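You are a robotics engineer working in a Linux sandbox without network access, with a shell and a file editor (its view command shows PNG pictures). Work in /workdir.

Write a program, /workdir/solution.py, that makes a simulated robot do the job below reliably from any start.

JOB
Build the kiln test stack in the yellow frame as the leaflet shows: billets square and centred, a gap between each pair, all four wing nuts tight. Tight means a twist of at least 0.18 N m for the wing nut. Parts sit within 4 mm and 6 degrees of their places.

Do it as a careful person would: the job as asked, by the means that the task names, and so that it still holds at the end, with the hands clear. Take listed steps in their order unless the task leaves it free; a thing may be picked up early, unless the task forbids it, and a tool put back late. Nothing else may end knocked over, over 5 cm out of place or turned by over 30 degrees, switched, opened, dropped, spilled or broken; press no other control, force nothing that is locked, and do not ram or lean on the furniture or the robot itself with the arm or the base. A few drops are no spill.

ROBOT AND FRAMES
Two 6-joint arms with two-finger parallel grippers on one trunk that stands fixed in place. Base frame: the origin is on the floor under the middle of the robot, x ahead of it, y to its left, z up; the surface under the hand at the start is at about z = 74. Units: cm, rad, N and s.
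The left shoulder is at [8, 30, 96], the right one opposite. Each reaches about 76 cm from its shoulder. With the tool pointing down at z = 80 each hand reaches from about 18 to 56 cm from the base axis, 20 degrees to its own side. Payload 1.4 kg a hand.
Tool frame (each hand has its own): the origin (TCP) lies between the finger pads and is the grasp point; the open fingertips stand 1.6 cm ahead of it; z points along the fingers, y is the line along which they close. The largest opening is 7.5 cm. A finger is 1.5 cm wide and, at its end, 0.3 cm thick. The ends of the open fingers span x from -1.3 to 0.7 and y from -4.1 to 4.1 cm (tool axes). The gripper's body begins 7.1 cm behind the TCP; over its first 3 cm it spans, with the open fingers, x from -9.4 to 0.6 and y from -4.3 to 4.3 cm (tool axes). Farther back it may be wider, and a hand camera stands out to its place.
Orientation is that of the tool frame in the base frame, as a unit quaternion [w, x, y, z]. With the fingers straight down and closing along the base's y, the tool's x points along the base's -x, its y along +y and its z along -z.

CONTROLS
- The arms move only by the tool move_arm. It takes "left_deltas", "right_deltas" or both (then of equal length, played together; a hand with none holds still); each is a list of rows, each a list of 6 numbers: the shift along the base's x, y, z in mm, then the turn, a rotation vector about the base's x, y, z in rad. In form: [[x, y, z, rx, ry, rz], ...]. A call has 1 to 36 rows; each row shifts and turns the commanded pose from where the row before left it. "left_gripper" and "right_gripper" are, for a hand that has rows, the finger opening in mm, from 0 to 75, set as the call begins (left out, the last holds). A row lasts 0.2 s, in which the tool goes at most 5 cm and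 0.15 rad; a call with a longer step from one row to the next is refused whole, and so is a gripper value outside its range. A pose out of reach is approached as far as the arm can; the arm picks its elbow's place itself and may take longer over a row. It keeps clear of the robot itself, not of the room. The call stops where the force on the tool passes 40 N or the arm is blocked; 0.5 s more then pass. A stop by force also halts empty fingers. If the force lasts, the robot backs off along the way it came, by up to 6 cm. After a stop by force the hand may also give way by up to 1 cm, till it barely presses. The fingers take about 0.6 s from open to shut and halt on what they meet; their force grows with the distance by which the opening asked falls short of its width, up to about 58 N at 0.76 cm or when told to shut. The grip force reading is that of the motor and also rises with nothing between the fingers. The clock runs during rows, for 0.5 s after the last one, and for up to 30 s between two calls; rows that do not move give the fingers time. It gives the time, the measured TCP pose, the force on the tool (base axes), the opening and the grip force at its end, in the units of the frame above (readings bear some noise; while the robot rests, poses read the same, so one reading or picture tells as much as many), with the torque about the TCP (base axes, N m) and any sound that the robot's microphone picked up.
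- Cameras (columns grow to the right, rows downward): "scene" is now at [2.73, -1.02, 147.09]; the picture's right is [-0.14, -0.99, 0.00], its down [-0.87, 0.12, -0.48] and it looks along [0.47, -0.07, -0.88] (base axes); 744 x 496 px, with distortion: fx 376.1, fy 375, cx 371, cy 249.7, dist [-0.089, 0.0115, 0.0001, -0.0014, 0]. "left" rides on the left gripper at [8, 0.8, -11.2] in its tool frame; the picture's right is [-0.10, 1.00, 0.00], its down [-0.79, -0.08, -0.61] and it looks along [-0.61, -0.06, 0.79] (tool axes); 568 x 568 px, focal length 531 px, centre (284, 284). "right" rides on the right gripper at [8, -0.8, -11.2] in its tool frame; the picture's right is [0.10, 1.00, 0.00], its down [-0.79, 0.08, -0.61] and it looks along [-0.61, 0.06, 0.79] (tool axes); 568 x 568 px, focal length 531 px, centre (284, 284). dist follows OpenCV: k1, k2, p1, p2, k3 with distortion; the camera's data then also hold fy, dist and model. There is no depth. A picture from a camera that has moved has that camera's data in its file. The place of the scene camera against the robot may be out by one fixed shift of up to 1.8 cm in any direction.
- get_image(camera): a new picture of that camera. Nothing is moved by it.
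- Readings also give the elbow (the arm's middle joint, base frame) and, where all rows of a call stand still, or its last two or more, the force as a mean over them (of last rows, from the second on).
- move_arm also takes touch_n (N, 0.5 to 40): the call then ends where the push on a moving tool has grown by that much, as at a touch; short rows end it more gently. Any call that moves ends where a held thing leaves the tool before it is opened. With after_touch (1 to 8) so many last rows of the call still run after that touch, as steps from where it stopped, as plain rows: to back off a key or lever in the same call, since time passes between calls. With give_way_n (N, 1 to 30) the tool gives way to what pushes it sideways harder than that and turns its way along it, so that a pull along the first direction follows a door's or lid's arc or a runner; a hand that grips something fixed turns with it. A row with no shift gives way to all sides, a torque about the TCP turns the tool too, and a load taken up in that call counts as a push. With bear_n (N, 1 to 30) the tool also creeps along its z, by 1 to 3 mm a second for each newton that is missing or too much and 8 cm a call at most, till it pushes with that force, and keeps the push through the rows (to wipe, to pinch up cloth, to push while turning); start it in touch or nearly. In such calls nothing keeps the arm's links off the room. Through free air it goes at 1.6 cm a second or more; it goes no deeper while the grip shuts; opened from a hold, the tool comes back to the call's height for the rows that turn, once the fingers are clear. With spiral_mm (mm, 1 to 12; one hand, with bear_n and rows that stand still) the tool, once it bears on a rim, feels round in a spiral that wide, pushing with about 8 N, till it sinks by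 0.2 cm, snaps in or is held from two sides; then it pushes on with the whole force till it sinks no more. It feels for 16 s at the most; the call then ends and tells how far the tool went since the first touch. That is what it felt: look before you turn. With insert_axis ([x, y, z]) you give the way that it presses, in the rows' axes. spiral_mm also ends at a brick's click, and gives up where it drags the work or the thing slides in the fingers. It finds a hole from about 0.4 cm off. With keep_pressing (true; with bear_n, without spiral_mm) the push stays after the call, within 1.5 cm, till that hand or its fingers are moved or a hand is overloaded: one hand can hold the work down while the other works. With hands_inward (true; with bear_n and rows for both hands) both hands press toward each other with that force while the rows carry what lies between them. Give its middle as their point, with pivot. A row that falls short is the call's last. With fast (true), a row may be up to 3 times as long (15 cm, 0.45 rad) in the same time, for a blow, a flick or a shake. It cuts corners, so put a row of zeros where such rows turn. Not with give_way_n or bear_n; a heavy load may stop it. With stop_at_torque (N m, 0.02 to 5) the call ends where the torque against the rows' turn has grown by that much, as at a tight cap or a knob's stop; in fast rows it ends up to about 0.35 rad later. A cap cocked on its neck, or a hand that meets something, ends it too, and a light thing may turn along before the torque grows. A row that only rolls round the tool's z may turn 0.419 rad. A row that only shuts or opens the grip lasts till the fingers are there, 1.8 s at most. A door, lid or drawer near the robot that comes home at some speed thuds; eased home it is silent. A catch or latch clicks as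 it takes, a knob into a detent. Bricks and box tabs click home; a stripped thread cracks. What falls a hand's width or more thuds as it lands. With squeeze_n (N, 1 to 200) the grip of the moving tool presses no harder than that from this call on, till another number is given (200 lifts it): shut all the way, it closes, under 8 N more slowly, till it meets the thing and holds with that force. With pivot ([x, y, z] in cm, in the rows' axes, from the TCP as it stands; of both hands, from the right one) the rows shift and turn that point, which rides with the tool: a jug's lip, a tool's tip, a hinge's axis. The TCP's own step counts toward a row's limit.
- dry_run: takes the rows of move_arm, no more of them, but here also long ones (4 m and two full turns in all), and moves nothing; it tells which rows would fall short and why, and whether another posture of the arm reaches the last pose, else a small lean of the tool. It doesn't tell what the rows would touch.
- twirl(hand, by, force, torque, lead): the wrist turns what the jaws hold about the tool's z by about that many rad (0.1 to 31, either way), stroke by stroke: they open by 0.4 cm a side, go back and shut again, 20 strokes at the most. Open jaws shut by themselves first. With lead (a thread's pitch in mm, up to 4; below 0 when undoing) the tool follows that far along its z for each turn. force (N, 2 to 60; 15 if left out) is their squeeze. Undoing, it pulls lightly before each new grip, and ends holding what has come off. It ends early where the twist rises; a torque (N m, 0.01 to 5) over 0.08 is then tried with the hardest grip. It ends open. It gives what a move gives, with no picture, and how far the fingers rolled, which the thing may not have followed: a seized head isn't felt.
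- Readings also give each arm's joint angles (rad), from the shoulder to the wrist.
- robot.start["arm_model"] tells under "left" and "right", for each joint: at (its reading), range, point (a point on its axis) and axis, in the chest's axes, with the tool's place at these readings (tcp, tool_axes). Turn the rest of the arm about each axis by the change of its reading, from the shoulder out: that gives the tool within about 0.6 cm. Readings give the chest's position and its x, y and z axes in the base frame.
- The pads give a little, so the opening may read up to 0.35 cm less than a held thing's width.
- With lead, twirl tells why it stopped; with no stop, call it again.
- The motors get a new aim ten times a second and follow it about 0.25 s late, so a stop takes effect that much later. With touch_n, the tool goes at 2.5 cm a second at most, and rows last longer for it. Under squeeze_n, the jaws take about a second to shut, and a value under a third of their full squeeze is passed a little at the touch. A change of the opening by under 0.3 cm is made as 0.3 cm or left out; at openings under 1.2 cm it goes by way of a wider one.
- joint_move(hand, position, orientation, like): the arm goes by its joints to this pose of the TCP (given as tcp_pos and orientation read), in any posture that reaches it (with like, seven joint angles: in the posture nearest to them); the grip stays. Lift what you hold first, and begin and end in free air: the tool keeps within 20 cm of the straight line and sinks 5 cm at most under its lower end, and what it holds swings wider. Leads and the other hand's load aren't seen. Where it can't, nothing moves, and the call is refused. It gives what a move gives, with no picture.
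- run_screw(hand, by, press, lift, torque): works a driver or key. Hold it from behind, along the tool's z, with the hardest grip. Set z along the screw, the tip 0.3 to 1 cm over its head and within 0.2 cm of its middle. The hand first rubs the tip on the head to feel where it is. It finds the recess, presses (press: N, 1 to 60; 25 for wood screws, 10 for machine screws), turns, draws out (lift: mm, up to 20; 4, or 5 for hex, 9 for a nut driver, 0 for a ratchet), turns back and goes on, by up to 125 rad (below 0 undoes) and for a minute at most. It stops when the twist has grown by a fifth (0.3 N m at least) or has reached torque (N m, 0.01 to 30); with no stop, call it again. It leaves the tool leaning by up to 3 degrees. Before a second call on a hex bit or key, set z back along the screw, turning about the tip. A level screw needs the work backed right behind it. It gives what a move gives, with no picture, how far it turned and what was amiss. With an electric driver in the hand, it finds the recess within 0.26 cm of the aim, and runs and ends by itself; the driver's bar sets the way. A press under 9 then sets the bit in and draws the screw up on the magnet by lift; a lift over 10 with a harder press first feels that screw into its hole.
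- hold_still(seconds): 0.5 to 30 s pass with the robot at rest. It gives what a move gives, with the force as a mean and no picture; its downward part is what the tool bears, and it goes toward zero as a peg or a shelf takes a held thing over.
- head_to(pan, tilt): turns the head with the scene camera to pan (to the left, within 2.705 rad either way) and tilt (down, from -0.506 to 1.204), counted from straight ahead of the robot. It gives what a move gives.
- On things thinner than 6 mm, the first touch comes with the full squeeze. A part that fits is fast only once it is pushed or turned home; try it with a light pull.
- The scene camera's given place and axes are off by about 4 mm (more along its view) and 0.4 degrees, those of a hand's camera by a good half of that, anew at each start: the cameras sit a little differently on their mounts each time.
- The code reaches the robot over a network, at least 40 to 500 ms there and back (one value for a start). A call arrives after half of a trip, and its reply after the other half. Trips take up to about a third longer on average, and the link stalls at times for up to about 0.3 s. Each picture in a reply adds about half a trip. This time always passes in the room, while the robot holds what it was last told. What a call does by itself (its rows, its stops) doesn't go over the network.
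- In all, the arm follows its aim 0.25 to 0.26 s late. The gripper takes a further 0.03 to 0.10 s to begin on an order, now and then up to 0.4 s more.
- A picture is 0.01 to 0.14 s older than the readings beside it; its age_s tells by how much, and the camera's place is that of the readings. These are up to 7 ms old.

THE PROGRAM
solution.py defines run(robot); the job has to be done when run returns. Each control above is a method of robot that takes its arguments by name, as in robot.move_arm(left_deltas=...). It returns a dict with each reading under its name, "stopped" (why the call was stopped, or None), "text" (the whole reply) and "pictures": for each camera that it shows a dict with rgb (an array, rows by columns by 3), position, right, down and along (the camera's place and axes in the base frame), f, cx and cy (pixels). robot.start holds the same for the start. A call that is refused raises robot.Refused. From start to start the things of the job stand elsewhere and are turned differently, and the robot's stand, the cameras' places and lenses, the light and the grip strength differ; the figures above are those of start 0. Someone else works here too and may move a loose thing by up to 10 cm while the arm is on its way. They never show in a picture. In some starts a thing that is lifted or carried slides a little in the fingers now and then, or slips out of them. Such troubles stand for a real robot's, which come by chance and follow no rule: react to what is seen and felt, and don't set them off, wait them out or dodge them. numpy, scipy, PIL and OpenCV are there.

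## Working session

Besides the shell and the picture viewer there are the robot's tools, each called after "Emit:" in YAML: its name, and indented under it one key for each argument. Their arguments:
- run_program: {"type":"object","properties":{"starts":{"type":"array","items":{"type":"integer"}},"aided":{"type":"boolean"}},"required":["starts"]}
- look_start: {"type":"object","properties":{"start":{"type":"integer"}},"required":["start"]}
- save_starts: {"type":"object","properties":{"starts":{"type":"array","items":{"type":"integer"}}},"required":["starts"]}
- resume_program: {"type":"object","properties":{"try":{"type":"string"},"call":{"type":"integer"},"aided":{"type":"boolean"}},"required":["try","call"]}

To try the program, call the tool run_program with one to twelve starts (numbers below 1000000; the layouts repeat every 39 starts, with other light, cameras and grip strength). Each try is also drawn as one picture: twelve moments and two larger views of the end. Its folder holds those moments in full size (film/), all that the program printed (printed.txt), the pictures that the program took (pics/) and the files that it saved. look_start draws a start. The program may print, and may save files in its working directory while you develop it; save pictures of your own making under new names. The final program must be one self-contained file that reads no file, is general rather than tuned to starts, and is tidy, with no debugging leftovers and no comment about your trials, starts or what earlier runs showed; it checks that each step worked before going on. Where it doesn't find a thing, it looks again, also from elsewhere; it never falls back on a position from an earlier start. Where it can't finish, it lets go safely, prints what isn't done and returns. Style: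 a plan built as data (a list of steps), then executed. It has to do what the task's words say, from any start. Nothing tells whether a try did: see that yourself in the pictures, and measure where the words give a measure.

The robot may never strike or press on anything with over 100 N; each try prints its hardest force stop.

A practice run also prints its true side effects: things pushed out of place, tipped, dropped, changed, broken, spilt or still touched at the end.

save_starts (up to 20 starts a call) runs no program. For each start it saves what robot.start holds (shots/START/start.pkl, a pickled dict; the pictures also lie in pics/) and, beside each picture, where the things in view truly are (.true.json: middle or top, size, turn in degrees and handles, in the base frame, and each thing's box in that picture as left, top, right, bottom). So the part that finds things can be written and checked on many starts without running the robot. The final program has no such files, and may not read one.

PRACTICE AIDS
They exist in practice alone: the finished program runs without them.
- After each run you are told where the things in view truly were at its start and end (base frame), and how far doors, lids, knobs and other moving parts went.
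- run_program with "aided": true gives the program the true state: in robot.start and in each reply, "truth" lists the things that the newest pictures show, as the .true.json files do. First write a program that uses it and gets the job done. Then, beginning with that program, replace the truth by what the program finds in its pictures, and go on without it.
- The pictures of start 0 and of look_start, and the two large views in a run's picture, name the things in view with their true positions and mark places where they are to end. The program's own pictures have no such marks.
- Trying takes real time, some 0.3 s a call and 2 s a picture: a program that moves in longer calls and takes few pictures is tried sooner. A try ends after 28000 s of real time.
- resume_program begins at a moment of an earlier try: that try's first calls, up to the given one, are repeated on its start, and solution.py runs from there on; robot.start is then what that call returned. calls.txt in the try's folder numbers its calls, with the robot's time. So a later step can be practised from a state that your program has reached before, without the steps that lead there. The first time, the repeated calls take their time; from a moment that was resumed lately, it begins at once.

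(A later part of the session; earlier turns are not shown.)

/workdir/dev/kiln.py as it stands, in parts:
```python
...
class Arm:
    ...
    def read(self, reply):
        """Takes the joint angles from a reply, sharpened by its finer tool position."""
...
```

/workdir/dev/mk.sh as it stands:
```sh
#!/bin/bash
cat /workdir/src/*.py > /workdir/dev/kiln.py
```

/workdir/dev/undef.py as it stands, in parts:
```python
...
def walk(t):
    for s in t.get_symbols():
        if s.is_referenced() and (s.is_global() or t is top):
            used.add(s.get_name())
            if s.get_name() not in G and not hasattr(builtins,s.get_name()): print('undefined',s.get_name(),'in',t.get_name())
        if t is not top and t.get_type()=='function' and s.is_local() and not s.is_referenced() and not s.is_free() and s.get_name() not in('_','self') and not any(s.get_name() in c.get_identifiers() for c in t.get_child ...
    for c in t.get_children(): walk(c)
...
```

```bash
cd /workdir; cat src/h_parts.py
```

```text
# ---------------------------------------------------------------- billets, stickers and bars

HOVER = 4.5
HALF_TURN = flat(0, 0, 0, np.pi)
# How far a part may seem to be off its place. The higher a billet lies, the less sure that measure is.
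LEEWAY = {"red": 0.27, "green": 0.23, "blue": 0.2, "sticker": 0.4, "bar": 0.4}


def grips_of(part):
    """Tool poses in a part's frame with the hand facing along its x, and what each costs."""
    grips, costs, height = [], [], height_of(part)
    for pitch, back, lift in itertools.product((-0.15, 0, 0.15, 0.3, 0.42, 0.54, 0.66),
                                               (-3, -1.5, 0, 1.2, 2.2, 3.3, 4.4, 5.5, 7, 8.6), (0.3, 0.8)):
        low = height / 2 - 1.5 + lift / 2 if is_on_edge(part) else lift - height * (0.5 if is_strip(part) else 0.4)
        R = turn(-Y * pitch) @ DOWN
        grips.append(pose((-back - 0.8 * np.sin(pitch), 0, low + TIP[2] * np.cos(pitch) + 0.6 * abs(np.sin(pitch))), R))
        x, _, z = carry(inverse(grips[-1]), (-ROD_X - 0.2 if is_strip(part) else -9.6, 0, height / 2))
        blind_end = (8 - x) / (11.2 + z) < 0.21
        costs.append(0.06 * back ** 2 + 3 * (pitch - 0.2) ** 2 + 2.5 * (lift - 0.3) + 3 * blind_end)
    return np.array(grips), np.array(costs)


def bearing_of(arm, T):
    return np.arctan2(*(T[:3, 3] - arm.points[0])[1::-1])


def tightness(arm, Q):
    """A cost for postures near the ends of the joints' ranges."""
    room = np.minimum(Q - arm.limits[:, 0], arm.limits[:, 1] - Q)
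    room[..., 2] = np.minimum(room[..., 2], Q[..., 2] - STRAIGHT_ELBOW)
    return (10 * np.maximum(0.2 - room, 0)).sum(-1)


def access(room, arm, part, tools, rise, openings, spare=0.0, table=False):
    """For tool poses at a part: the cost of coming down to each from above, and the best opening."""
    heights = np.linspace(0, rise, max(3, int(rise / 2.5) + 1))
    Q, reached = arm.solve([[raised(T, height) for height in heights] for T in tools])
    reached = reached.all(1) & (Q[..., 2] > STRAIGHT_ELBOW + spare).all(1)
    costs = np.full((len(openings), len(tools)), np.inf)
    if reached.any():
        for i, opening in enumerate(openings):
            gap = arm_clearance(arm, Q[reached], room.things(part), opening, table=table).min(1)
            cost = tightness(arm, Q[reached]).max(1) + 4 * np.maximum(0.5 - gap, 0) + 0.5 * i
            costs[i, reached] = np.where(gap > -0.05, cost, np.inf)
    return costs.min(0) + room.variety(len(tools)), np.array(openings)[costs.argmin(0)]


def pick_options(room, arm, part):
    """For each grip its cost at the part, the opening, and the way round that the part is taken."""
    grips, _ = grips_of(part)
    openings = width_of(part) + np.array([1.7, 1.1, 0.7])
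    options = [access(room, arm, part, part.T @ way @ grips, HOVER, openings, 0.12, part.fallen) for way in (pose(), HALF_TURN)]
    costs, openings = np.array(options).swapaxes(0, 1)
    way = costs.argmin(0)
    crossing = 0.1 * max(0, arm.sign * (room.frame.T[1, 3] - part.T[1, 3]))
    return costs.min(0) + crossing, openings[way, np.arange(len(grips))], way


def entry_height(part, goal):
    """How far above its goal a part is clear of the rods, or of what lies on the table."""
    if lies_low(goal):
        return HOVER
    return TABLE + ROD_TOP + HEIGHT[part.kind] / 2 - goal[2, 3] + 1.2


def place_options(room, arm, part, goal, grips):
    rise = entry_height(part, goal)
    costs = np.array([access(room, arm, part, goal @ way @ grips, rise, [width_of(part) + 0.8])[0] for way in (pose(), HALF_TURN)])
    return costs.min(0), costs.argmin(0)


class Move:
    """How one arm takes a part and lays it down at a goal."""

    def __init__(self, cost, arm, part, grip, opening, goal):
        self.cost, self.arm, self.part, self.grip, self.opening, self.goal = cost, arm, part, grip, opening, goal


def plan_move(room, part, goal, picks, reach=5.6):
    """The best move of a part to a goal, or None; reach is how far from its middle it may be held."""
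    grips, grip_costs = grips_of(part)
    moves = []
    for arm, (costs, openings, ways) in picks.items():
        usable = np.flatnonzero(np.isfinite(costs) & (np.abs(grips[:, 0, 3]) < reach + 0.6))
        if len(usable):
            place_costs, place_ways = place_options(room, arm, part, goal, grips[usable])
            total = (costs + grip_costs)[usable] + place_costs + 0.5 * arm.is_parked()
            i, best = total.argmin(), usable[total.argmin()]
            flip = HALF_TURN if ways[best] else pose()
            end = goal @ HALF_TURN if ways[best] != place_ways[i] else goal
            moves.append(Move(total[i], arm, part, flip @ grips[best], openings[best], end))
    return cheapest(moves)


def cheapest(plans):
    return min((plan for plan in plans if plan and np.isfinite(plan.cost)), key=lambda plan: plan.cost, default=None)


def all_picks(room, part):
    return {arm: pick_options(room, arm, part) for arm in room.arms}


def datum(part):
    """The pose from which grips are reckoned: the fingers close level on a nut that has rolled."""
    return spun(part.T, np.cross(Z, part.T[:3, 2])) if part.kind == "nut" and not is_upright(part) else part.T


def is_pinch(part, grip):
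    """Whether a grip holds a nut across its hub, not by the ends of its wings."""
    return part.kind == "nut" and abs(grip[0, 1]) < 0.5


def reach_down(arm, tool, level):
    """Lowers the fingers till they just touch a surface, to get at a wing that lies on it."""
    tool = raised(tool, level - lowest_of(tool, FINGER_ENDS))
    arm.line(raised(tool, 0.7))
    arm.settle(arm.tool(dipped(arm, arm.solve(tool, arm.q)[0], -0.7)), 0.15, depth=0.2, tries=2)
    dip(arm, lowest_of(arm.tool(), FINGER_ENDS) - level + 0.1)
    note("reached", twist_between(tool, arm.tool()), arm.force)


def pick(room, move):
    arm, part = move.arm, move.part
    room.go(arm, arm.solve(raised(datum(part) @ move.grip, HOVER))[0], move.opening)
    room.confirm(arm, part)
    tool = datum(part) @ move.grip
    gap = arm_clearance(arm, arm.solve([tool], arm.q)[0], room.things(part), move.opening, table=False)
    check(gap > -0.25, "there is no room for the fingers at the %s" % part.kind)
    above = shifted(tool, 1.6 * Z if part.kind == "nut" else (min(height_of(part), 3) + 0.3) * part.T[:3, 2])
    arm.line(above)
    width, leeway = (1.55, 0.75) if is_pinch(part, move.grip) else (width_of(part), 0.5)
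    arm.settle(above, 0.3 * (move.opening - width), depth=0.3, tries=3)
    if part.kind == "nut" and not is_upright(part):
        level = lowest_of(part.T, NUT_CORNERS)
        reach_down(arm, tool, level)
        check(lowest_of(arm.tool(), FINGER_ENDS) < level + 0.6 + 0.15 * room.setbacks, "the fingers met something")
    else:
        arm.line(tool)
        check(arm.tool()[2, 3] < tool[2, 3] + 0.7, "the fingers met something")
        arm.settle(tool, 0.17, tries=2)
    arm.set_fingers(0)
    note("closed", arm.opening, arm.force)
    check(abs(arm.opening - width) < leeway, "the fingers missed the %s" % part.kind)
    part.placed = False
    closing = arm.tool()[:3, 1]
    part.T = shifted(part.T, closing * (closing @ (arm.tool()[:3, 3] - part.T[:3, 3])))
    arm.hold(part)
    arm.taken_at = arm.tool()
    check(arm.line(raised(arm.tool(), HOVER - 1)), "the %s didn't come up" % part.kind)
    room.see_held(arm)


def tool_for(arm, goal):
    """The tool pose that has the held part at a goal. A nut's skew in the fingers is of no account."""
    by_wings = arm.held.kind == "nut" and not is_pinch(arm.held, inverse(arm.grip))
    return goal @ inverse(spun(arm.grip, Y) if by_wings else arm.grip)


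def ends_of(arm):
    """Where the rods enter the held part, or like points on a billet, in the tool frame."""
    if arm.held.kind == "nut":
        return arm.grip[None, :3, 3]
    return carry(arm.grip, [(end * ROD_X, 0, -HEIGHT[arm.held.kind] / 2) for end in (-1, 1)])


def let_go(arm, rest, rise):
    """Opens the fingers, which leaves the held part at the pose rest, and draws the hand up."""
    part, arm.held = arm.held, None
    part.T = rest
    arm.set_fingers(width_of(part) + 0.9)
    arm.line(raised(arm.tool(), rise), 2.5)


def lay_down(room, arm, goal, within):
    part = arm.held
    rise = entry_height(part, goal)
    Q, reached = arm.solve(raised(tool_for(arm, goal), rise))
    check(reached, "the place is out of reach with this grip")
    room.go(arm, Q)
    room.see_held(arm)
    check(arm.line(raised(tool_for(arm, goal), 1.2), 2), "the %s met something" % part.kind)
    room.see_held(arm)
    arm.settle(raised(tool_for(arm, goal), 0.5), within, ends_of(arm), depth=0.3)
    arm.line(raised(tool_for(arm, goal), -0.05))
    note("down", twist_between(goal, part.T), arm.force)
    let_go(arm, goal, min(rise, 6))


def dipped(arm, q, depth):
    """The posture that is lower by a turn of the shoulder alone."""
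    return q - np.eye(6)[1] * depth / arm.jacobian(q)[2, 1]


class HoleSearch:
    """Weighs, tap by tap, how far a strip's holes may truly be from where the camera puts them."""

    HOLES = np.array([(-ROD_X, 0, 0), (ROD_X, 0, 0)])

    def __init__(self, entry, random):
        self.entry = entry
        self.errors = random.normal(0, 0.11, (800, 1, 2)) + random.normal(0, 0.05, (800, 1, 1)) * ((0, -1), (0, 1))
        self.weights = np.ones(len(self.errors))

    def chances(self, offsets):
        return 0.9 * np.exp(-(np.linalg.norm(offsets + self.errors, axis=-1) / 0.15) ** 4)

    def aim(self):
        """The pose over the rods at which both holes are likeliest to go in."""
        options = np.vstack([np.zeros((1, 2, 2)), -self.errors[:200 * (self.weights != 1).any()]])
        best = max(options, key=lambda offsets: self.weights @ self.chances(offsets).prod(1))
        return self.entry @ flat(*best.mean(0), 0, (best[1, 1] - best[0, 1]) / (2 * ROD_X))

    def tapped(self, T, entered):
        chances = self.chances((carry(inverse(self.entry) @ T, self.HOLES) - self.HOLES)[:, :2])
        self.weights *= np.where(entered, chances + 0.05, 1 - chances).prod(1)


def hover_over(room, arm, goal, looks):
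    """Brings the held part to where a dip of the shoulder alone takes it down to the goal."""
    for _ in range(max(1, looks)):
        if looks:
            room.see_held(arm)
        before = arm.q
        above = arm.tool(dipped(arm, arm.solve(tool_for(arm, goal), arm.q)[0], -0.5))
        arm.settle(above, 0.07, ends_of(arm), depth=0.25, tries=6 if looks else 4)
        if np.abs(arm.q - before).max() < 0.01:
            break


def dip(arm, depth):
    arm.follow([dipped(arm, arm.q, depth * share) for share in eased(abs(depth), 0.3)], touching=depth > 0)


def heights_over(arm, T):
    """How far the held strip's ends are above where they would be at this pose."""
    return carry(arm.tool(), ends_of(arm))[:, 2] + HEIGHT[arm.held.kind] / 2 - T[2, 3]


def find_rods(room, arm, search):
    """Taps the held strip on the rods till both of its holes have gone past the search's entry."""
    part, entry = arm.held, search.entry
    for tap in range(18):
        hover_over(room, arm, search.aim(), 0 if tap % 4 else 3)
        dip(arm, part.T[2, 3] - entry[2, 3] + 0.85)
        note("dipped", twist_between(entry, part.T), arm.force)
        if part.T[2, 3] < entry[2, 3] - 0.2:
            room.see_held(arm)
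        heights = heights_over(arm, entry)
        note("heights", heights, twist_between(entry, part.T))
        through = heights.max() < -0.28
        search.tapped(part.T, through | (heights < -0.45))
        if through:
            return
        dip(arm, heights.min() - 0.6)
    raise Trouble("the %s's holes don't find the rods" % part.kind)


def thread_on(room, arm, goal):
    """Lowers a sticker or bar over its two rods. It may catch again on the shoulders where their threads end."""
    part = arm.held
    rise = entry_height(part, goal)
    Q, reached = arm.solve(raised(tool_for(arm, goal), rise))
    check(reached, "the rods are out of reach with this grip")
    room.go(arm, Q)
    search = HoleSearch(raised(goal, rise - 1.2), room.random)
    find_rods(room, arm, search)
    shoulder = search.entry = raised(search.entry, -THREAD)
    for _ in range(6):
        arm.line(raised(tool_for(arm, goal), 0.1), 1.5, touch_n=22)
        note("down", twist_between(goal, part.T), arm.force)
        if part.T[2, 3] < goal[2, 3] + 1.5 and heights_over(arm, shoulder).max() < -0.45:
            return let_go(arm, goal, min(rise, 6))
        arm.relax()
        room.see_held(arm)
        heights = heights_over(arm, shoulder)
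        note("hung", heights)
        if heights.max() > -0.45:
            search.tapped(part.T, heights < -0.45)
            dip(arm, heights.min() - 0.6)
            find_rods(room, arm, search)
    raise Trouble("the %s sticks on the rods" % part.kind)


def sits_at(part, goal):
    offset, angle = part.T[:3, 3] - goal[:3, 3], abs(wrapped(yaw_of(part.T) - yaw_of(goal), np.pi))
    note("placed", part.kind, offset, np.degrees(angle))
    if is_strip(part):
        offset[:2] *= (0.5, 1)      # the camera is least sure along it, where the rods hold it anyway
    return norm(offset[:2]) < LEEWAY[part.kind] and abs(offset[2]) < 0.45 and angle < 0.04


def stack_part(room, kind, goal):
    """Brings a part of this kind to its place in the stack."""
    for _ in range(8):
        if room.placed_at(kind, goal):
            return
        parts = room.loose(kind)
        check(parts, "no loose %s is in sight" % kind)
        picks = {part: all_picks(room, part) for part in [part for part in parts if not lies_low(part.T)] or parts}
        move = cheapest([plan_move(room, part, goal, options) for part, options in picks.items()])
        if not move:
            bring_nearer(room, picks, goal)
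            continue
        arm, part = move.arm, move.part
        note("move", kind, arm.side, move.cost, part.T[:2, 3], move.grip[:3, 3], np.arccos(-move.grip[2, 2]), move.opening)
        pick(room, move)
        if is_strip(part):
            thread_on(room, arm, move.goal)
        else:
            lay_down(room, arm, move.goal, 0.1)
        if not (room.find_again(arm, part) or room.oversee([part])):
            room.forget(part)
            raise Trouble("the %s isn't where it was laid" % kind)
        part.placed = sits_at(part, goal)
        if part.placed and is_strip(part):
            part.T = move.goal
    raise Trouble("the %s can't be brought to its place" % kind)


def true_up(room, kind, *goals):
    """Checks a pair of billets from above. One that is off its place is laid anew, allowing for the hand camera's error."""
    aims = list(goals)
    for _ in range(5):
        for aim in aims:
            stack_part(room, kind, aim)
        parts = [room.placed_at(kind, goal) for goal in goals]
        believed = [part.T[:3, 3] for part in parts]
        room.oversee(parts)
        astray = [i for i, part in enumerate(parts) if not sits_at(part, goals[i])]
        if not astray:
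            room.top_billets = kind, *goals
            return
        i = astray[0]
        aims[i] = shifted(goals[i], np.clip(believed[i] - parts[i].T[:3, 3], -0.2, 0.2))
        parts[i].placed = False
    raise Trouble("the %s billets don't lie square and centred" % kind)
```

```bash
cd /workdir; cat src/j_nuts.py src/k_turning.py
```

```text
# ---------------------------------------------------------------- taking up the wing nuts

WING_END = np.array([0, 0, 1.57])       # midway between the flat ends of the wings
PINCH = np.array([0.0, 0, 1.0])         # where the pads hold those ends, tool frame
NUT_OPENING = 5.2
LEANS = np.array([-0.45, -0.3, -0.15, 0, 0.15, 0.3, 0.45, 0.6, 0.78])    # of a hand at the table
RESTS = ((0, 0), (np.pi / 2, 0), (np.pi / 2, 0.3), (np.pi / 2, -0.3), (2.0, 0))    # tip and roll of a nut at rest
LEAD_IN = 0.8                           # how far a nut slides down its rod before the thread begins


def resting(x, y, yaw, tip=0.0, roll=0.0, level=TABLE):
    """A nut on a level surface, tipped about the line of its wings and rolled about its bore."""
    T = flat(x, y, level, yaw) @ pose(R=turn(X * tip) @ turn(Z * roll))
    return raised(T, level - lowest_of(T, NUT_CORNERS))


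def hub_of(nut):
    return carry(nut.T, Z)


def spot_nut(view, place, radius, others, level=TABLE, needed=0.66):
    """The nut that best explains the edges near a place on a level surface, or None."""
    line = np.arange(-radius, radius + 0.01, 0.17)
    shifts = np.stack(np.meshgrid(line, line), -1).reshape(-1, 2)
    shifts = shifts[np.linalg.norm(shifts, axis=1) < radius]
    shifts = np.c_[shifts, np.zeros(len(shifts))]
    middle = np.r_[place[:2], level + 1.0]
    free, below = (clearance((middle + shifts - down * Z)[:, None], np.zeros(1), others) for down in (0, 1))
    shifts = shifts[(free > 0.5) & (below < 1.2)]
    moves = (view.project(middle + shifts) - view.project(middle))[:, None]
    guesses = []
    for tip, roll in RESTS if len(shifts) else ():
        found = []
        for yaw in np.arange(0, 2 * np.pi if tip else np.pi, np.pi / 16):
            nut = Thing("nut", resting(*place[:2], yaw, tip, roll, level))
            nut.T[:2, 3] -= nut.T[:2, 2]
            edges = Edges(view, nut, [], 6)
            if len(edges.points) > 15:
                scores = edges.agreement(2, moves).mean(1)
                nut.T = shifted(nut.T, shifts[scores.argmax()])
                found.append((scores.max(), nut))
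        guesses += sorted(found, key=lambda guess: -guess[0])[:3]
    best = 0.38, None
    for _, nut in guesses:
        ray = unit(nut.T[:3, 3] - view.T[:3, 3])
        doubt = spread((0.25, 0.25, 0.2), (0, 0, 0.15)) + rocking(nut) + moving(0.3 * ray / ray[2])
        fit = Fit([view], [nut], {nut: doubt}, others, spacing=3).search(2).refine()
        edges = Edges(view, nut, others, 3)
        score = edges.agreement(1).sum() / max(len(edges.points), 110)
        ray = nut.T[:3, 3] - view.T[:3, 3]
        nut.T = shifted(nut.T, ray * (level - lowest_of(nut.T, NUT_CORNERS)) / ray[2])
        if score > best[0] and fit.support()[0] > needed and not overlaps(nut, others):
            best = score, nut
            nut.support = fit.support()  # DEV
    nut = best[1]  # DEV
    note("nut", best[0], *((nut.support, nut.T[:3, 3], np.degrees(yaw_of(nut.T)), np.degrees(tip_of(datum(nut))), np.degrees(np.arcsin(nut.T[2, 0]))) if nut else ("none", place)), view=view, things=[nut])
    return best[1]


def vantages(room, place, distance):
    """Arms and postures that have the hand's camera this far from a place, the best first."""
    looks = []
    for arm in room.arms:
        tools = []
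        for swing, lean in itertools.product((0, -0.7, 0.7), (0, 0.3, 0.6)):
            R = turn(Z * (bearing_of(arm, pose(place)) + swing)) @ turn(-Y * lean) @ DOWN
            tools.append(pose(place - R @ (arm.mount[:3, 3] + distance * SIGHT), R))
        costs = access(room, arm, None, tools, 0.5, [7.5])[0] + 3 * np.abs(np.array(tools)[:, 2, 0])
        looks += [(cost + 0.05 * norm(place - arm.points[0]), arm, T) for cost, T in zip(costs, tools) if np.isfinite(cost)]
    return [(arm, arm.solve(T)[0]) for _, arm, T in sorted(looks, key=lambda look: look[0])]


def glance(room, nut):
    """Finds from close by how the nuts lie around one whose place is only roughly known."""
    place = nut.T[:3, 3] + Z
    for arm, q in vantages(room, place, 21)[:3]:
        room.go(arm, q, 7.5)
        view = room.look(arm)
        near = [part for part in room.loose("nut") if norm(hub_of(part) - place) < 5]
        found = []
        for radius in (2.5, 6, 6):
            seen = spot_nut(view, place, radius, room.things(*near) + found, needed=0.73 - 0.01 * room.setbacks)
            if seen:
                found.append(seen)
            elif radius > 3:
                break
        if found:
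            arm.fit(view, found, {seen: sliding(seen, 1.5, 1.5, 0.1) + rocking(seen) for seen in found}, room.things(*near))
            room.parts = [part for part in room.parts if part not in near] + found
            return
    room.dismiss(nut)


def choose_nut(room, goal):
    """The handiest loose nut for a rod, seen from close by. One that has dropped on the frame comes first."""
    def effort(nut):
        other_side = (goal[1, 3] - room.frame.T[1, 3]) * (nut.T[1, 3] - room.frame.T[1, 3]) < 0
        return other_side + 0.01 * norm(nut.T[:3, 3] - goal[:3, 3]) + room.variety() - 2 * (hub_of(nut)[2] > TABLE + 1.4)

    while room.loose("nut"):
        nut = min(room.loose("nut"), key=effort)
        if nut.shape is not NUT_ANY_WAY:
            return nut
        glance(room, nut)
    raise Trouble("no loose wing nut is in sight")


def nut_grip(pitch):
    """The tool pose, in a nut's frame, that holds it by the ends of its wings."""
    R = turn(X * pitch) @ turn(Z * np.pi / 2) @ DOWN
    return pose(WING_END - R @ PINCH, R)


def hub_grip(point, facing, pitch):
    """The tool pose that has the fingers on both sides of a hub that stands at a point."""
    R = turn(Z * facing) @ turn(-Y * pitch) @ DOWN
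    corner = point + 0.35 * Z - (0.63 - 0.8 * pitch) * heading(facing)
    return pose(corner - R @ (0.63, 0, TIP[2]), R)


def nut_picks(room, arm, nut):
    """The ways to take a nut from the table: cost, which way round, and the pitch against it."""
    options = [(way, lean - tip_of(datum(nut) @ way), lean) for way in (pose(), HALF_TURN) for lean in LEANS]
    costs = access(room, arm, nut, [datum(nut) @ way @ nut_grip(pitch) for way, pitch, _ in options], HOVER, [NUT_OPENING], 0.12)[0]
    return [(cost + lean ** 2, way, pitch) for cost, (way, pitch, lean) in zip(costs, options) if np.isfinite(cost)]


def rod_approach(room, arm, nut, goal, pitch):
    """The cost of setting a nut on its rod with a grip of this pitch, and the nut's best pose there."""
    swings = np.array([0, -0.35, 0.35, -0.7, 0.7, -1.1, 1.1])
    goals = [flat(*goal[:3, 3], bearing_of(arm, goal) + swing - np.pi / 2) for swing in swings]
    tools = [raised(T, -LEAD_IN - 0.2) @ nut_grip(pitch) for T in goals]
    costs = access(room, arm, nut, tools, 4, [NUT_OPENING], 0.15)[0] + 0.5 * np.abs(swings) + 7 * pitch ** 2
    return costs.min(), goals[costs.argmin()]


def plan_nut(room, nut, goal):
    """The next move of a nut: to its rod, or to a spot where it stands better. None if there is none."""
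    picks = {arm: nut_picks(room, arm, nut) for arm in room.arms}
    finals = {arm: [rod_approach(room, arm, nut, goal, lean) for lean in LEANS] for arm in room.arms}
    moves = []
    for arm, options in picks.items():
        for cost, way, pitch in options if is_upright(nut) else ():
            final, end = finals[arm][np.abs(LEANS - pitch).argmin()]
            moves.append(Move(cost + final, arm, nut, way @ nut_grip(pitch), NUT_OPENING, end @ way))
    direct = cheapest(moves)
    if direct and direct.cost < 2.5:
        return direct
    stand = {arm: [(finals[arm][i][0], LEANS[i]) for i in best_of(np.array([cost for cost, _ in finals[arm]]), 2)] for arm in room.arms}
    lie = {arm: [(0.0, LEANS[-1] - np.pi / 2), (0.0, LEANS[0] + np.pi / 2)] for arm in room.arms}
    return (cheapest([direct, plan_nut_relay(room, nut, picks, 0.0, stand)])
            or plan_nut_relay(room, nut, picks, np.pi / 2, lie) or plan_pinch(room, nut))


def nut_spots(room, nut):
    """Free places on the table for a nut, as x, y and yaw."""
    x, y, _ = nut.T[:3, 3]
    spots = np.vstack([room.random.normal((x, y, 0), (2, 2, 9), (40, 3)), room.random.uniform((25, y - 40, -4), (55, y + 40, 4), (160, 3))])
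    places = np.c_[spots[:, :2], np.full(len(spots), TABLE + 1)]
    return spots[(clearance(places[:, None], np.ones(1), room.things(nut), False) > 2.9) & room.table.on_table(places, 4)]


def plan_pinch(room, nut):
    """A move to a handier spot with the nut held across its hub, for where its wings' ends can't be got at."""
    foot = flat(*hub_of(nut)[:2], lowest_of(nut.T, NUT_CORNERS), yaw_of(datum(nut)))
    tools = np.array([hub_grip(foot[:3, 3], yaw_of(foot) + way, lean) for way in (0, np.pi) for lean in LEANS])
    shifts = np.array([flat(x, y, TABLE, yaw) @ inverse(foot) for x, y, yaw in nut_spots(room, nut)])
    moves = []
    for arm in room.arms if len(shifts) else ():
        costs, openings = access(room, arm, nut, tools, HOVER, [4.0, 3.2])
        costs += np.tile(LEANS, 2) ** 2
        for i in best_of(costs, 2):
            ends = shifts @ tools[i]
            total = costs[i] + access(room, arm, nut, ends, HOVER, [NUT_OPENING], 0.1)[0]
            total += 0.2 * np.abs(np.linalg.norm(ends[:, :2, 3] - arm.points[0, :2], axis=1) - 42)
            total += 0.03 * np.linalg.norm(ends[:, :3, 3] - foot[:3, 3], axis=1)
            moves.append(Move(total.min(), arm, nut, inverse(datum(nut)) @ tools[i], openings[i], shifts[total.argmin()] @ nut.T))
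    return cheapest(moves)


def plan_nut_relay(room, nut, picks, tip, onward_grips):
    """The best move to a spot where the nut rests with this tip and can be taken with one of some grips."""
    spots = nut_spots(room, nut)
    rests = np.array([resting(*spot, tip) for spot in spots]).reshape(-1, 4, 4)
    onward = np.full(len(spots), np.inf)
    for arm, way in itertools.product(room.arms, (pose(), HALF_TURN)):
        for cost, pitch in onward_grips[arm] if len(spots) else ():
            if abs(pitch + tip_of(rests[0] @ way)) < 0.8:
                onward = np.minimum(onward, cost + access(room, arm, nut, rests @ way @ nut_grip(pitch), HOVER, [NUT_OPENING], 0.2)[0])
    onward += 2.5 + 0.02 * np.linalg.norm(spots[:, :2] - nut.T[:2, 3], axis=1)
    moves = []
    for arm, options in picks.items():
        for cost, way, pitch in sorted(options, key=lambda option: option[0]):
            rest = min((tip, -tip), key=lambda angle: abs(pitch + angle))
            release = np.clip(pitch + rest, -0.5, 0.88) - pitch
            chosen = best_of(onward, 40)
            if abs(release - rest) < 0.36 and len(chosen) and sum(move.arm is arm for move in moves) < 4:
                goals = np.array([resting(*spot + (0, 0, np.pi * (rest < 0)), release) for spot in spots[chosen]])
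                total = onward[chosen] + access(room, arm, nut, goals @ nut_grip(pitch), HOVER, [NUT_OPENING], 0.1)[0]
                total += cost + 5 * (release - rest) ** 2
                moves.append(Move(total.min(), arm, nut, way @ nut_grip(pitch), NUT_OPENING, goals[total.argmin()] @ way))
    return cheapest(moves)


def set_down(room, arm, goal):
    """Puts the held nut on the table. Let go with a small tip, it settles."""
    nut = arm.held
    room.go(arm, arm.solve(raised(tool_for(arm, goal), 2.5))[0])
    room.see_held(arm)
    arm.line(raised(tool_for(arm, goal), -0.15), 1.0)
    note("set down", twist_between(goal, nut.T), arm.force)
    let_go(arm, flat(*hub_of(nut)[:2], TABLE), HOVER)
    seen = spot_nut(room.look(arm), nut.T[:3, 3], 2.0, room.things(nut))
    if seen:
        nut.T = seen.T
    else:
        nut.shape = NUT_ANY_WAY


def set_on_rod(room, arm, goal):
    """Lowers the held nut over the top of its rod, feeling for the bore.

    The camera is least sure of the nut's distance and tends to overrate it, so the aims lie along its line of sight."""
    nut = arm.held
    room.go(arm, arm.solve(raised(tool_for(arm, goal), 2.5))[0])
    sight = unit(goal[:3, 3] - arm.camera(arm.solve(tool_for(arm, goal), arm.q)[0])[:3, 3])
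    for beyond in (0.2, 0.1, 0.35, 0.22, 0.0):
        hover_over(room, arm, shifted(goal, beyond * sight), 3)
        dip(arm, nut.T[2, 3] - goal[2, 3] + LEAD_IN + 0.4)
        note("dipped", twist_between(goal, nut.T), arm.force)
        if nut.T[2, 3] > goal[2, 3] - 0.6:
            arm.feel_in(-Z)
            note("felt", twist_between(goal, nut.T), arm.force, arm.reply["stopped"])
        arm.relax()
        room.see_held(arm)
        offset = nut.T[:3, 3] - goal[:3, 3]
        if offset[2] < -0.6 and norm((offset - 0.3 * sight)[:2]) < 0.4:
            nut.placed = True
            return let_go(arm, flat(*goal[:2, 3], goal[2, 3] - LEAD_IN, yaw_of(nut.T)), 2.5)
        arm.line(raised(arm.tool(), 0.8 - offset[2]))
    raise Trouble("the wing nut doesn't go over its rod")


def bring_nut(room, kind, goal):
    """Brings a wing nut to the top of a rod, standing it up first if it lies on its side."""
    if room.placed_at(kind, goal):
        return room.placed_at(kind, goal)
    nut = None
    for _ in range(7):
        if not nut or nut.shape is NUT_ANY_WAY:
            nut = choose_nut(room, goal)
        move = plan_nut(room, nut, goal)
        if not move:
            room.dismiss(nut)
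            raise Trouble("the wing nut can't be taken as it lies")
        note("nut move", move.arm.side, move.cost, nut.T[:3, 3], is_upright(nut), tip_of(move.grip @ inverse(nut_grip(0))), move.goal[:3, 3], tip_of(move.goal))
        pick(room, move)
        if not lies_low(move.goal):
            set_on_rod(room, move.arm, move.goal)
            return nut
        set_down(room, move.arm, move.goal)
    raise Trouble("the wing nut can't be brought to its rod")


# ---------------------------------------------------------------- turning the wing nuts

THREAD_PITCH = 0.125
BAR_TOP = TABLE + 14.8
WIDE = 6.4          # the opening with which the fingers go back round the wings
TIGHT = 0.45        # N m; well over the job's 0.18, as the joints' friction shows in the reading
LAG = 0.5           # how far the wings may lag behind a grip on the hub
STROKES = ((np.pi, 0.13, 0), (np.pi / 2, LAG, 3), (np.pi / 2, 0.26, 7), (np.pi / 2, 0.13, 10))     # turn, room beyond it, cost
CLUTCH = 36         # N; a squeeze that lets the hub slip once the nut is tight


def see_on_rod(room, arm, nut):
    """Measures how a nut's wings stand. Its height is kept from the count of turns unless that is far out."""
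    view, counted = arm.look(), nut.T
    moves = np.stack(np.meshgrid(*[np.arange(-24, 25, 2)] * 2), -1).reshape(-1, 1, 2)
    scores = {}
    for yaw in np.arange(0, np.pi, np.pi / 24):
        edges = Edges(view, Thing("nut", flat(*counted[:3, 3], yaw)), room.things(nut), 5)
        scores[yaw] = edges.agreement(1, moves).sum(1).max() / max(len(edges.points), 60)
    nut.T = flat(*counted[:3, 3], max(scores, key=scores.get))
    found = arm.fit(view, [nut, *room.landmarks()], {nut: spread((0.03, 0.03, 0.2), (0.005, 0.005, 0.06))}, room.things(), 0.55)
    note("on rod", found, max(scores.values()), nut.T[:3, 3] - (*counted[:2, 3], BAR_TOP), np.degrees(yaw_of(nut.T)), "expected", counted[2, 3] - BAR_TOP, np.degrees(yaw_of(counted)) % 180, view=view, things=[nut, *room.landmarks()])
    height = nut.T[2, 3] if abs(nut.T[2, 3] - counted[2, 3]) > 0.25 else counted[2, 3]
    nut.T = flat(*counted[:2, 3], height, yaw_of(nut.T)) if found else counted
    return found


class Wrench:
    """One arm that turns a nut clockwise, in strokes of a half or a quarter turn that all end at one facing.

    The fingers hold the hub with the wings between them, or else the ends of the wings."""

    def __init__(self, cost, arm, nut, pitch, end, stroke, spare):
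        self.cost, self.arm, self.nut, self.pitch = cost, arm, nut, pitch
        self.end, self.stroke, self.spare = end, stroke, spare

    def tool(self, facing):
        return hub_grip(self.nut.T[:3, 3], facing, self.pitch)

    def facing(self):
        return self.end + wrapped(facing_of(self.arm.tool()) - self.end - 1) + 1

    def swing(self, facing, speed, **options):
        here = self.facing()
        facings = np.linspace(here, facing, int(abs(facing - here) / speed) + 2)[1:]
        return self.arm.follow(self.arm.solve([self.tool(facing) for facing in facings])[0], **options)

    def approach(self, room):
        for share in (0.6, 0.2, 0.9):
            room.go(self.arm, self.arm.solve(raised(self.tool(self.end + share * self.stroke), 2.8))[0], WIDE)
            if see_on_rod(room, self.arm, self.nut):
                return check(self.arm.line(self.tool(self.facing())), "the fingers met something")
        if self.nut.T[2, 3] > BAR_TOP + 0.6:
            room.forget(self.nut)
        raise Trouble("the wing nut doesn't show on its rod")

    def go_back(self, room):
        """Opens and swings to where the fingers are square to the wings, with the longest way to go.

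        A grip on the hub leaves the wings some play, so a grip on their ends needs a look first."""
        if self.stroke < np.pi and not self.by_ends():
            self.arm.set_fingers(WIDE)
            see_on_rod(room, self.arm, self.nut)
        latest = self.end + self.stroke + (LAG if self.stroke < np.pi else self.spare)
        start = min(latest - (latest - yaw_of(self.nut.T)) % self.stroke, self.end + self.stroke + self.spare)
        check(self.swing(start, 0.135, opening=WIDE, wait=int(self.arm.opening < NUT_OPENING)), "the fingers caught on the wing nut")
        self.arm.settle(self.tool(start), 0.2, tries=2)

    def by_ends(self):
        return self.arm.opening > 3.3

    def turn_to(self, facing, speed, squeeze=200):
        """Turns the nut with the fingers shut on it."""
        before, wait = self.facing(), int(self.arm.opening > NUT_OPENING)
        done = self.swing(facing, speed, opening=0, squeeze_n=squeeze, touching=True, wait=wait)
        x, y, z = self.nut.T[:3, 3]
        self.nut.T = flat(x, y, z - THREAD_PITCH * (before - self.facing()) / (2 * np.pi), self.facing() + self.by_ends() * np.pi / 2)
        note("turned", np.degrees(before - self.facing()), twist_between(self.tool(facing), self.arm.tool()), self.arm.opening, self.arm.force, "M", self.twist(), "h", z - BAR_TOP, self.arm.reply["time"], "stop" * (not done))
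        check(done or "left the tool" in self.arm.reply["text"], "the hand was stopped on the wing nut")

    def check_grip(self):
        check(1.1 < self.arm.opening < 1.9 or self.by_ends(), "the fingers don't sit square on the wing nut")

    def twist(self):
        lever = (self.arm.tool()[:3, 3] - self.nut.T[:3, 3]) / 100
        return self.arm.torque[2] + np.cross(lever, self.arm.force)[2]

    def tightens(self):
        """Makes one stroke in steps, and tells whether the nut got tight.

        A light grip on the hub gives way before the thread can be harmed. The wings' ends are
        held hard and turned in short steps, so that they never slip out of the fingers."""
        self.turn_to(self.facing() - 0.02, 0.05)
        self.check_grip()
        by_ends, twists = self.by_ends(), [self.twist()]
        while self.facing() > self.end + 0.05:
            step = (0.12 if max(twists) < 0.25 else 0.075) if by_ends else (0.28 if twists[-1] < 0.17 else 0.14)
            self.turn_to(max(self.end, self.facing() - step), 0.1, 200 if by_ends else CLUTCH)
            twists.append(self.twist())
            giving_way = not by_ends and self.arm.opening > 1.72
            if min(twists[-2:]) > TIGHT or giving_way and max(twists[-2:]) > TIGHT:
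                return True
            self.check_grip()
        return False

    def leave(self):
        self.arm.relax()
        self.arm.set_fingers(WIDE)
        self.arm.line(raised(self.arm.tool(), 2.8), 2.5)


def plan_wrench(room, nut):
    wrenches = []
    step = np.pi / 24
    others = room.things(nut, room.frame)
    for arm, pitch in itertools.product(room.arms, (0, 0.15, 0.3, 0.45, 0.6, 0.7, 0.8, 0.87)):
        facings = bearing_of(arm, nut.T) + step * np.arange(-15, 16)
        Q, reached = arm.solve([[raised(hub_grip(nut.T[:3, 3], facing, pitch), up) for up in (BAR_TOP - nut.T[2, 3], 3)] for facing in facings])
        usable = reached.all(1) & (Q[:, 0, 2] > STRAIGHT_ELBOW - 0.08)
        if usable.any():
            usable[usable] = arm_clearance(arm, Q[usable, 0], others, WIDE) > -0.1
        costs = np.where(usable, tightness(arm, Q).max(1), np.inf) + 4 * pitch + 0.5 * arm.is_parked() + room.variety()
        for stroke, spare, extra in STROKES:
            count = round((stroke + spare) / step) + 1
            for first in range(len(facings) - count + 1):
                cost = costs[first:first + count].max() + 0.02 * abs(first + count // 2 - 15) + extra
                wrenches.append(Wrench(cost, arm, nut, pitch, facings[first] + step / 2, stroke, spare))
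    wrench = cheapest(wrenches)
    check(wrench, "no hand has room to turn the wing nut")
    note("wrench", wrench.arm.side, wrench.cost, wrench.pitch, np.degrees(wrench.end), np.degrees(wrench.stroke), wrench.spare)
    return wrench


def run_down(room, kind, goal):
    """Screws a nut down to just above the bar. Tightened alone, it would lever up the bar's other end."""
    nut = bring_nut(room, kind, goal)
    wrench = plan_wrench(room, nut)
    for _ in range(4):
        wrench.approach(room)
        while nut.T[2, 3] > BAR_TOP + 0.05:
            wrench.go_back(room)
            left = 2 * np.pi * (nut.T[2, 3] - BAR_TOP - 0.04) / THREAD_PITCH
            wrench.turn_to(max(wrench.end, wrench.facing() - left), 0.135)
            wrench.check_grip()
            check(wrench.twist() < TIGHT or nut.T[2, 3] < BAR_TOP + 0.25, "the wing nut jams above the bar")
        wrench.leave()
        if see_on_rod(room, wrench.arm, nut) and nut.T[2, 3] < BAR_TOP + 0.05:
            return
    raise Trouble("the wing nut doesn't go down its rod")


def tighten(room, kind, goal):
    """Turns a nut on till it is seated and withstands the twist."""
    wrench = plan_wrench(room, room.placed_at(kind, goal))
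    wrench.approach(room)
    for _ in range(round(7 * np.pi / wrench.stroke)):
        wrench.go_back(room)
        if wrench.tightens():
            return wrench.leave()
    raise Trouble("the wing nut doesn't get tight")
```

```bash
cd /workdir; cp -r src src_bak8; cat > dev/final.py <<'EOF'
import ast, glob, re, sys
src = "".join(open(f).read() for f in sorted(glob.glob('/workdir/src/*.py')))
tree = ast.parse(src)
drop = set()
for node in ast.walk(tree):
    if isinstance(node, ast.Expr) and isinstance(node.value, ast.Call) and getattr(node.value.func, 'id', '') == 'note':
        drop |= set(range(node.lineno, node.end_lineno + 1))
lines = [l for i, l in enumerate(src.split('\n'), 1) if i not in drop and '# DEV' not in l]
out = re.sub(r'\n{4,}', '\n\n\n', '\n'.join(lines)).rstrip('\n') + '\n'
tree = ast.parse(out)
open('/workdir/dev/final_out.py', 'w').write(out)
# unused locals / attributes / globals
for fn in [n for n in ast.walk(tree) if isinstance(n, ast.FunctionDef)]:
    stores = {n.id for n in ast.walk(fn) if isinstance(n, ast.Name) and isinstance(n.ctx, ast.Store)}
    loads = {n.id for n in ast.walk(fn) if isinstance(n, ast.Name) and isinstance(n.ctx, ast.Load)}
    args = {a.arg for a in fn.args.args} - {'self'}
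    un = (stores | args) - loads - {'_'}
    if un: print('unused in', fn.name, un)
loads = {n.id for n in ast.walk(tree) if isinstance(n, ast.Name) and isinstance(n.ctx, ast.Load)}
attrs = {n.attr for n in ast.walk(tree) if isinstance(n, ast.Attribute) and isinstance(n.ctx, ast.Load)}
top = set()
for n in tree.body:
    if isinstance(n, (ast.FunctionDef, ast.ClassDef)): top.add(n.name)
    if isinstance(n, ast.Assign): top |= {m.id for t in n.targets for m in ast.walk(t) if isinstance(m, ast.Name)}
print('unused globals', top - loads - {'run'})
print('unused attrs', {n.attr for n in ast.walk(tree) if isinstance(n, ast.Attribute) and isinstance(n.ctx, ast.Store)} - attrs)
print('unused methods', {m.name for n in tree.body if isinstance(n, ast.ClassDef) for m in n.body if isinstance(m, ast.FunctionDef)} - attrs - {'__init__'})
print(len(out.split('\n')), 'lines; longest', max(map(len, out.split('\n'))), '; >140:', sum(len(l) > 140 for l in out.split('\n')), '; >130:', sum(len(l) > 130 for l in out.split('\n')))
EOF
python dev/final.py; cat dev/runner.py
```

```text
unused in get_ready {'kind'}
unused in clear_hands {'kind'}
unused in outline {'step', 'eye'}
unused globals set()
unused attrs set()
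unused methods set()
2678 lines; longest 163 ; >140: 5 ; >130: 27
"""dev only: runs the plan with notes and checkpoints"""
import pickle,os,sys,time,traceback
import numpy as np, cv2
import kiln as K
from wrap import Logged
from dbg import draw
def fmt(v):
    if isinstance(v,(float,np.floating)): return '%.2f'%v
    if isinstance(v,np.ndarray):
        if v.shape==(6,): return '['+' '.join('%.2f'%x for x in v[:3])+' | '+' '.join('%.1f'%np.degrees(x) for x in v[3:])+']'
        return '['+' '.join('%.2f'%x for x in v.ravel())+']'
    if isinstance(v,(list,tuple)): return '('+' '.join(fmt(x) for x in v)+')'
    return str(v)
class P(pickle.Pickler):
    def persistent_id(s,o):
        if isinstance(o,Logged): return 'robot'
        if isinstance(o,K.Shape):
            for k,v in K.SHAPES.items():
                if v is o: return 'shape:'+k
            if o is K.NUT_ANY_WAY: return 'NUT_ANY_WAY'
            for k,v in K.ON_EDGE.items():
                if v is o: return 'edge:'+k
def restore(path,robot):
    class U(pickle.Unpickler):
        def persistent_load(s,i): return robot if i=='robot' else K.SHAPES[i[6:]] if i.startswith('shape:') else K.ON_EDGE[i[5:]] if i.startswith('edge:') else getattr(K,i)
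    return U(open(path,'rb')).load()
def setup(robot):
    robot=Logged(robot); f=open('notes.txt','w'); os.makedirs('ov',exist_ok=True); cnt=[0]
    def note(*v,view=None,things=(),**k):
        s='%d '%robot.n+' '.join(fmt(x) for x in v)
        if view is not None:
            cnt[0]+=1; cv2.imwrite('ov/%03d.jpg'%cnt[0],draw(view,[t for t in things if t],text=f'{cnt[0]} #{robot.n} {v[0]}')); s+=f' <{cnt[0]}>'
        print(s,file=f,flush=True)
    K.note=note
    return robot
def checkpoint(room,name):
    P(open(f'ck_{name}.pkl','wb')).dump(room); K.note('CHECKPOINT',name,'call',room.robot.n,'t',max(a.reply.get('time',0) for a in room.arms))
def resume(robot,run,name):
    import glob
    return restore(glob.glob(f'/workdir/runs/{run}*')[0]+f'/ck_{name}.pkl',robot)
_resume=resume
def resume(robot,run,name):
    room=_resume(robot,run,name)
    if room.leaflet and not hasattr(room.leaflet.shape,'hulls'): room.leaflet.shape=K.Shape(boxes=room.leaflet.shape.boxes)
    return room
_resume2=resume
def resume(robot,run,name):
    room=_resume2(robot,run,name)
    if not hasattr(room,'blanks'): room.blanks=[]
    for a in room.arms:
        if not hasattr(a,'torque'): a.torque=np.zeros(3)
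    return room
def full(robot,run=None,ck=None,stop=None,fix=None):
    import resource
    cv2.setNumThreads(1)
    robot=setup(robot)
    room=resume(robot,run,ck) if run else K.Room(robot)
    if fix: fix(room)
    plan=K.make_plan()
    try:
        for i in range(int(ck)+1 if run else 0,stop or len(plan)):
            K.note('STEP',i,plan[i][0])
            if not K.carry_out(room,*plan[i]):
                K.give_up(room,plan[i:]); break
            if i in (13,15,23,24,25,26,28): audit(room,i)
            checkpoint(room,i)
        else: print('done')
    except Exception:
        print(traceback.format_exc()[-900:])
    print('cpu %.0f s, mem %.0f MB'%(time.process_time(),resource.getrusage(resource.RUSAGE_SELF).ru_maxrss/1024))
_resume3=resume
def resume(robot,run,name):
    room=_resume3(robot,run,name)
    if not hasattr(room,'top_billets'): room.top_billets=None
    for p in room.parts+[room.frame,room.leaflet]:
        if not hasattr(p,'fallen'): p.fallen=False
    for a in room.arms:
        if not hasattr(a,'surprise'): a.surprise=0
    return room
def audit(room,i):
    import copy
    F=room.frame.T
    ps=sorted([p for p in room.parts if p.placed and p.kind in('blue','bar')],key=lambda p:(p.kind,round(p.T[0,3]/3),p.T[1,3]))
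    keep=[p.T for p in ps]
    n=K.note; K.note=lambda *a,**k:None
    try: ok=room.oversee(ps)
    finally: K.note=n
    K.note('AUDIT',i,ok,*[np.r_[K.carry(K.inverse(F),p.T[:3,3])[:2],np.degrees(K.wrapped(K.yaw_of(p.T)-K.yaw_of(F),np.pi/2))] for p in ps])
    for p,T in zip(ps,keep): p.T=T
```

```bash
cd /workdir; ls runs | tail -14; grep -n TROUBLE runs/046_start245/notes.txt runs/046_start249/notes.txt runs/046_start250/notes.txt runs/046_start235/notes.txt | cut -c1-200
```

```text
045_start264
046_start235
046_start236
046_start243
046_start244
046_start245
046_start246
046_start247
046_start248
046_start249
046_start250
046_start251
046_start252
kiln031.py
runs/046_start245/notes.txt:272:198 TROUBLE thread on a sticker the sticker isn't where it was
runs/046_start245/notes.txt:326:222 TROUBLE thread on a sticker the fingers missed the bar
runs/046_start245/notes.txt:369:235 TROUBLE thread on a sticker the fallen bar can't be taken as it lies
runs/046_start245/notes.txt:659:393 TROUBLE thread on a bar the fingers missed the bar
runs/046_start245/notes.txt:704:414 TROUBLE thread on a bar the fingers missed the bar
runs/046_start245/notes.txt:746:432 TROUBLE thread on a bar the bar isn't where it was
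runs/046_start245/notes.txt:865:482 TROUBLE thread on a bar the bar isn't where it was
runs/046_start245/notes.txt:1256:879 TROUBLE set on a wing nut no loose wing nut is in sight
runs/046_start249/notes.txt:610:356 TROUBLE thread on a sticker the sticker can't be brought to its place
runs/046_start249/notes.txt:962:561 TROUBLE thread on a bar no loose bar is in sight
runs/046_start249/notes.txt:1104:586 TROUBLE thread on a bar no loose bar is in sight
runs/046_start249/notes.txt:1275:606 TROUBLE thread on a bar no loose bar is in sight
runs/046_start249/notes.txt:1479:632 TROUBLE thread on a bar no loose bar is in sight
runs/046_start249/notes.txt:1828:871 TROUBLE set on a wing nut the fingers missed the nut
runs/046_start250/notes.txt:586:523 TROUBLE set on a wing nut the arm was stopped on its way
runs/046_start250/notes.txt:589:529 TROUBLE set on a wing nut the arm was stopped on its way
runs/046_start250/notes.txt:595:538 TROUBLE set on a wing nut the arm was stopped on its way
runs/046_start235/notes.txt:212:156 TROUBLE thread on a sticker the sticker isn't where it was
runs/046_start235/notes.txt:724:700 TROUBLE set on a wing nut no loose wing nut is in sight
```

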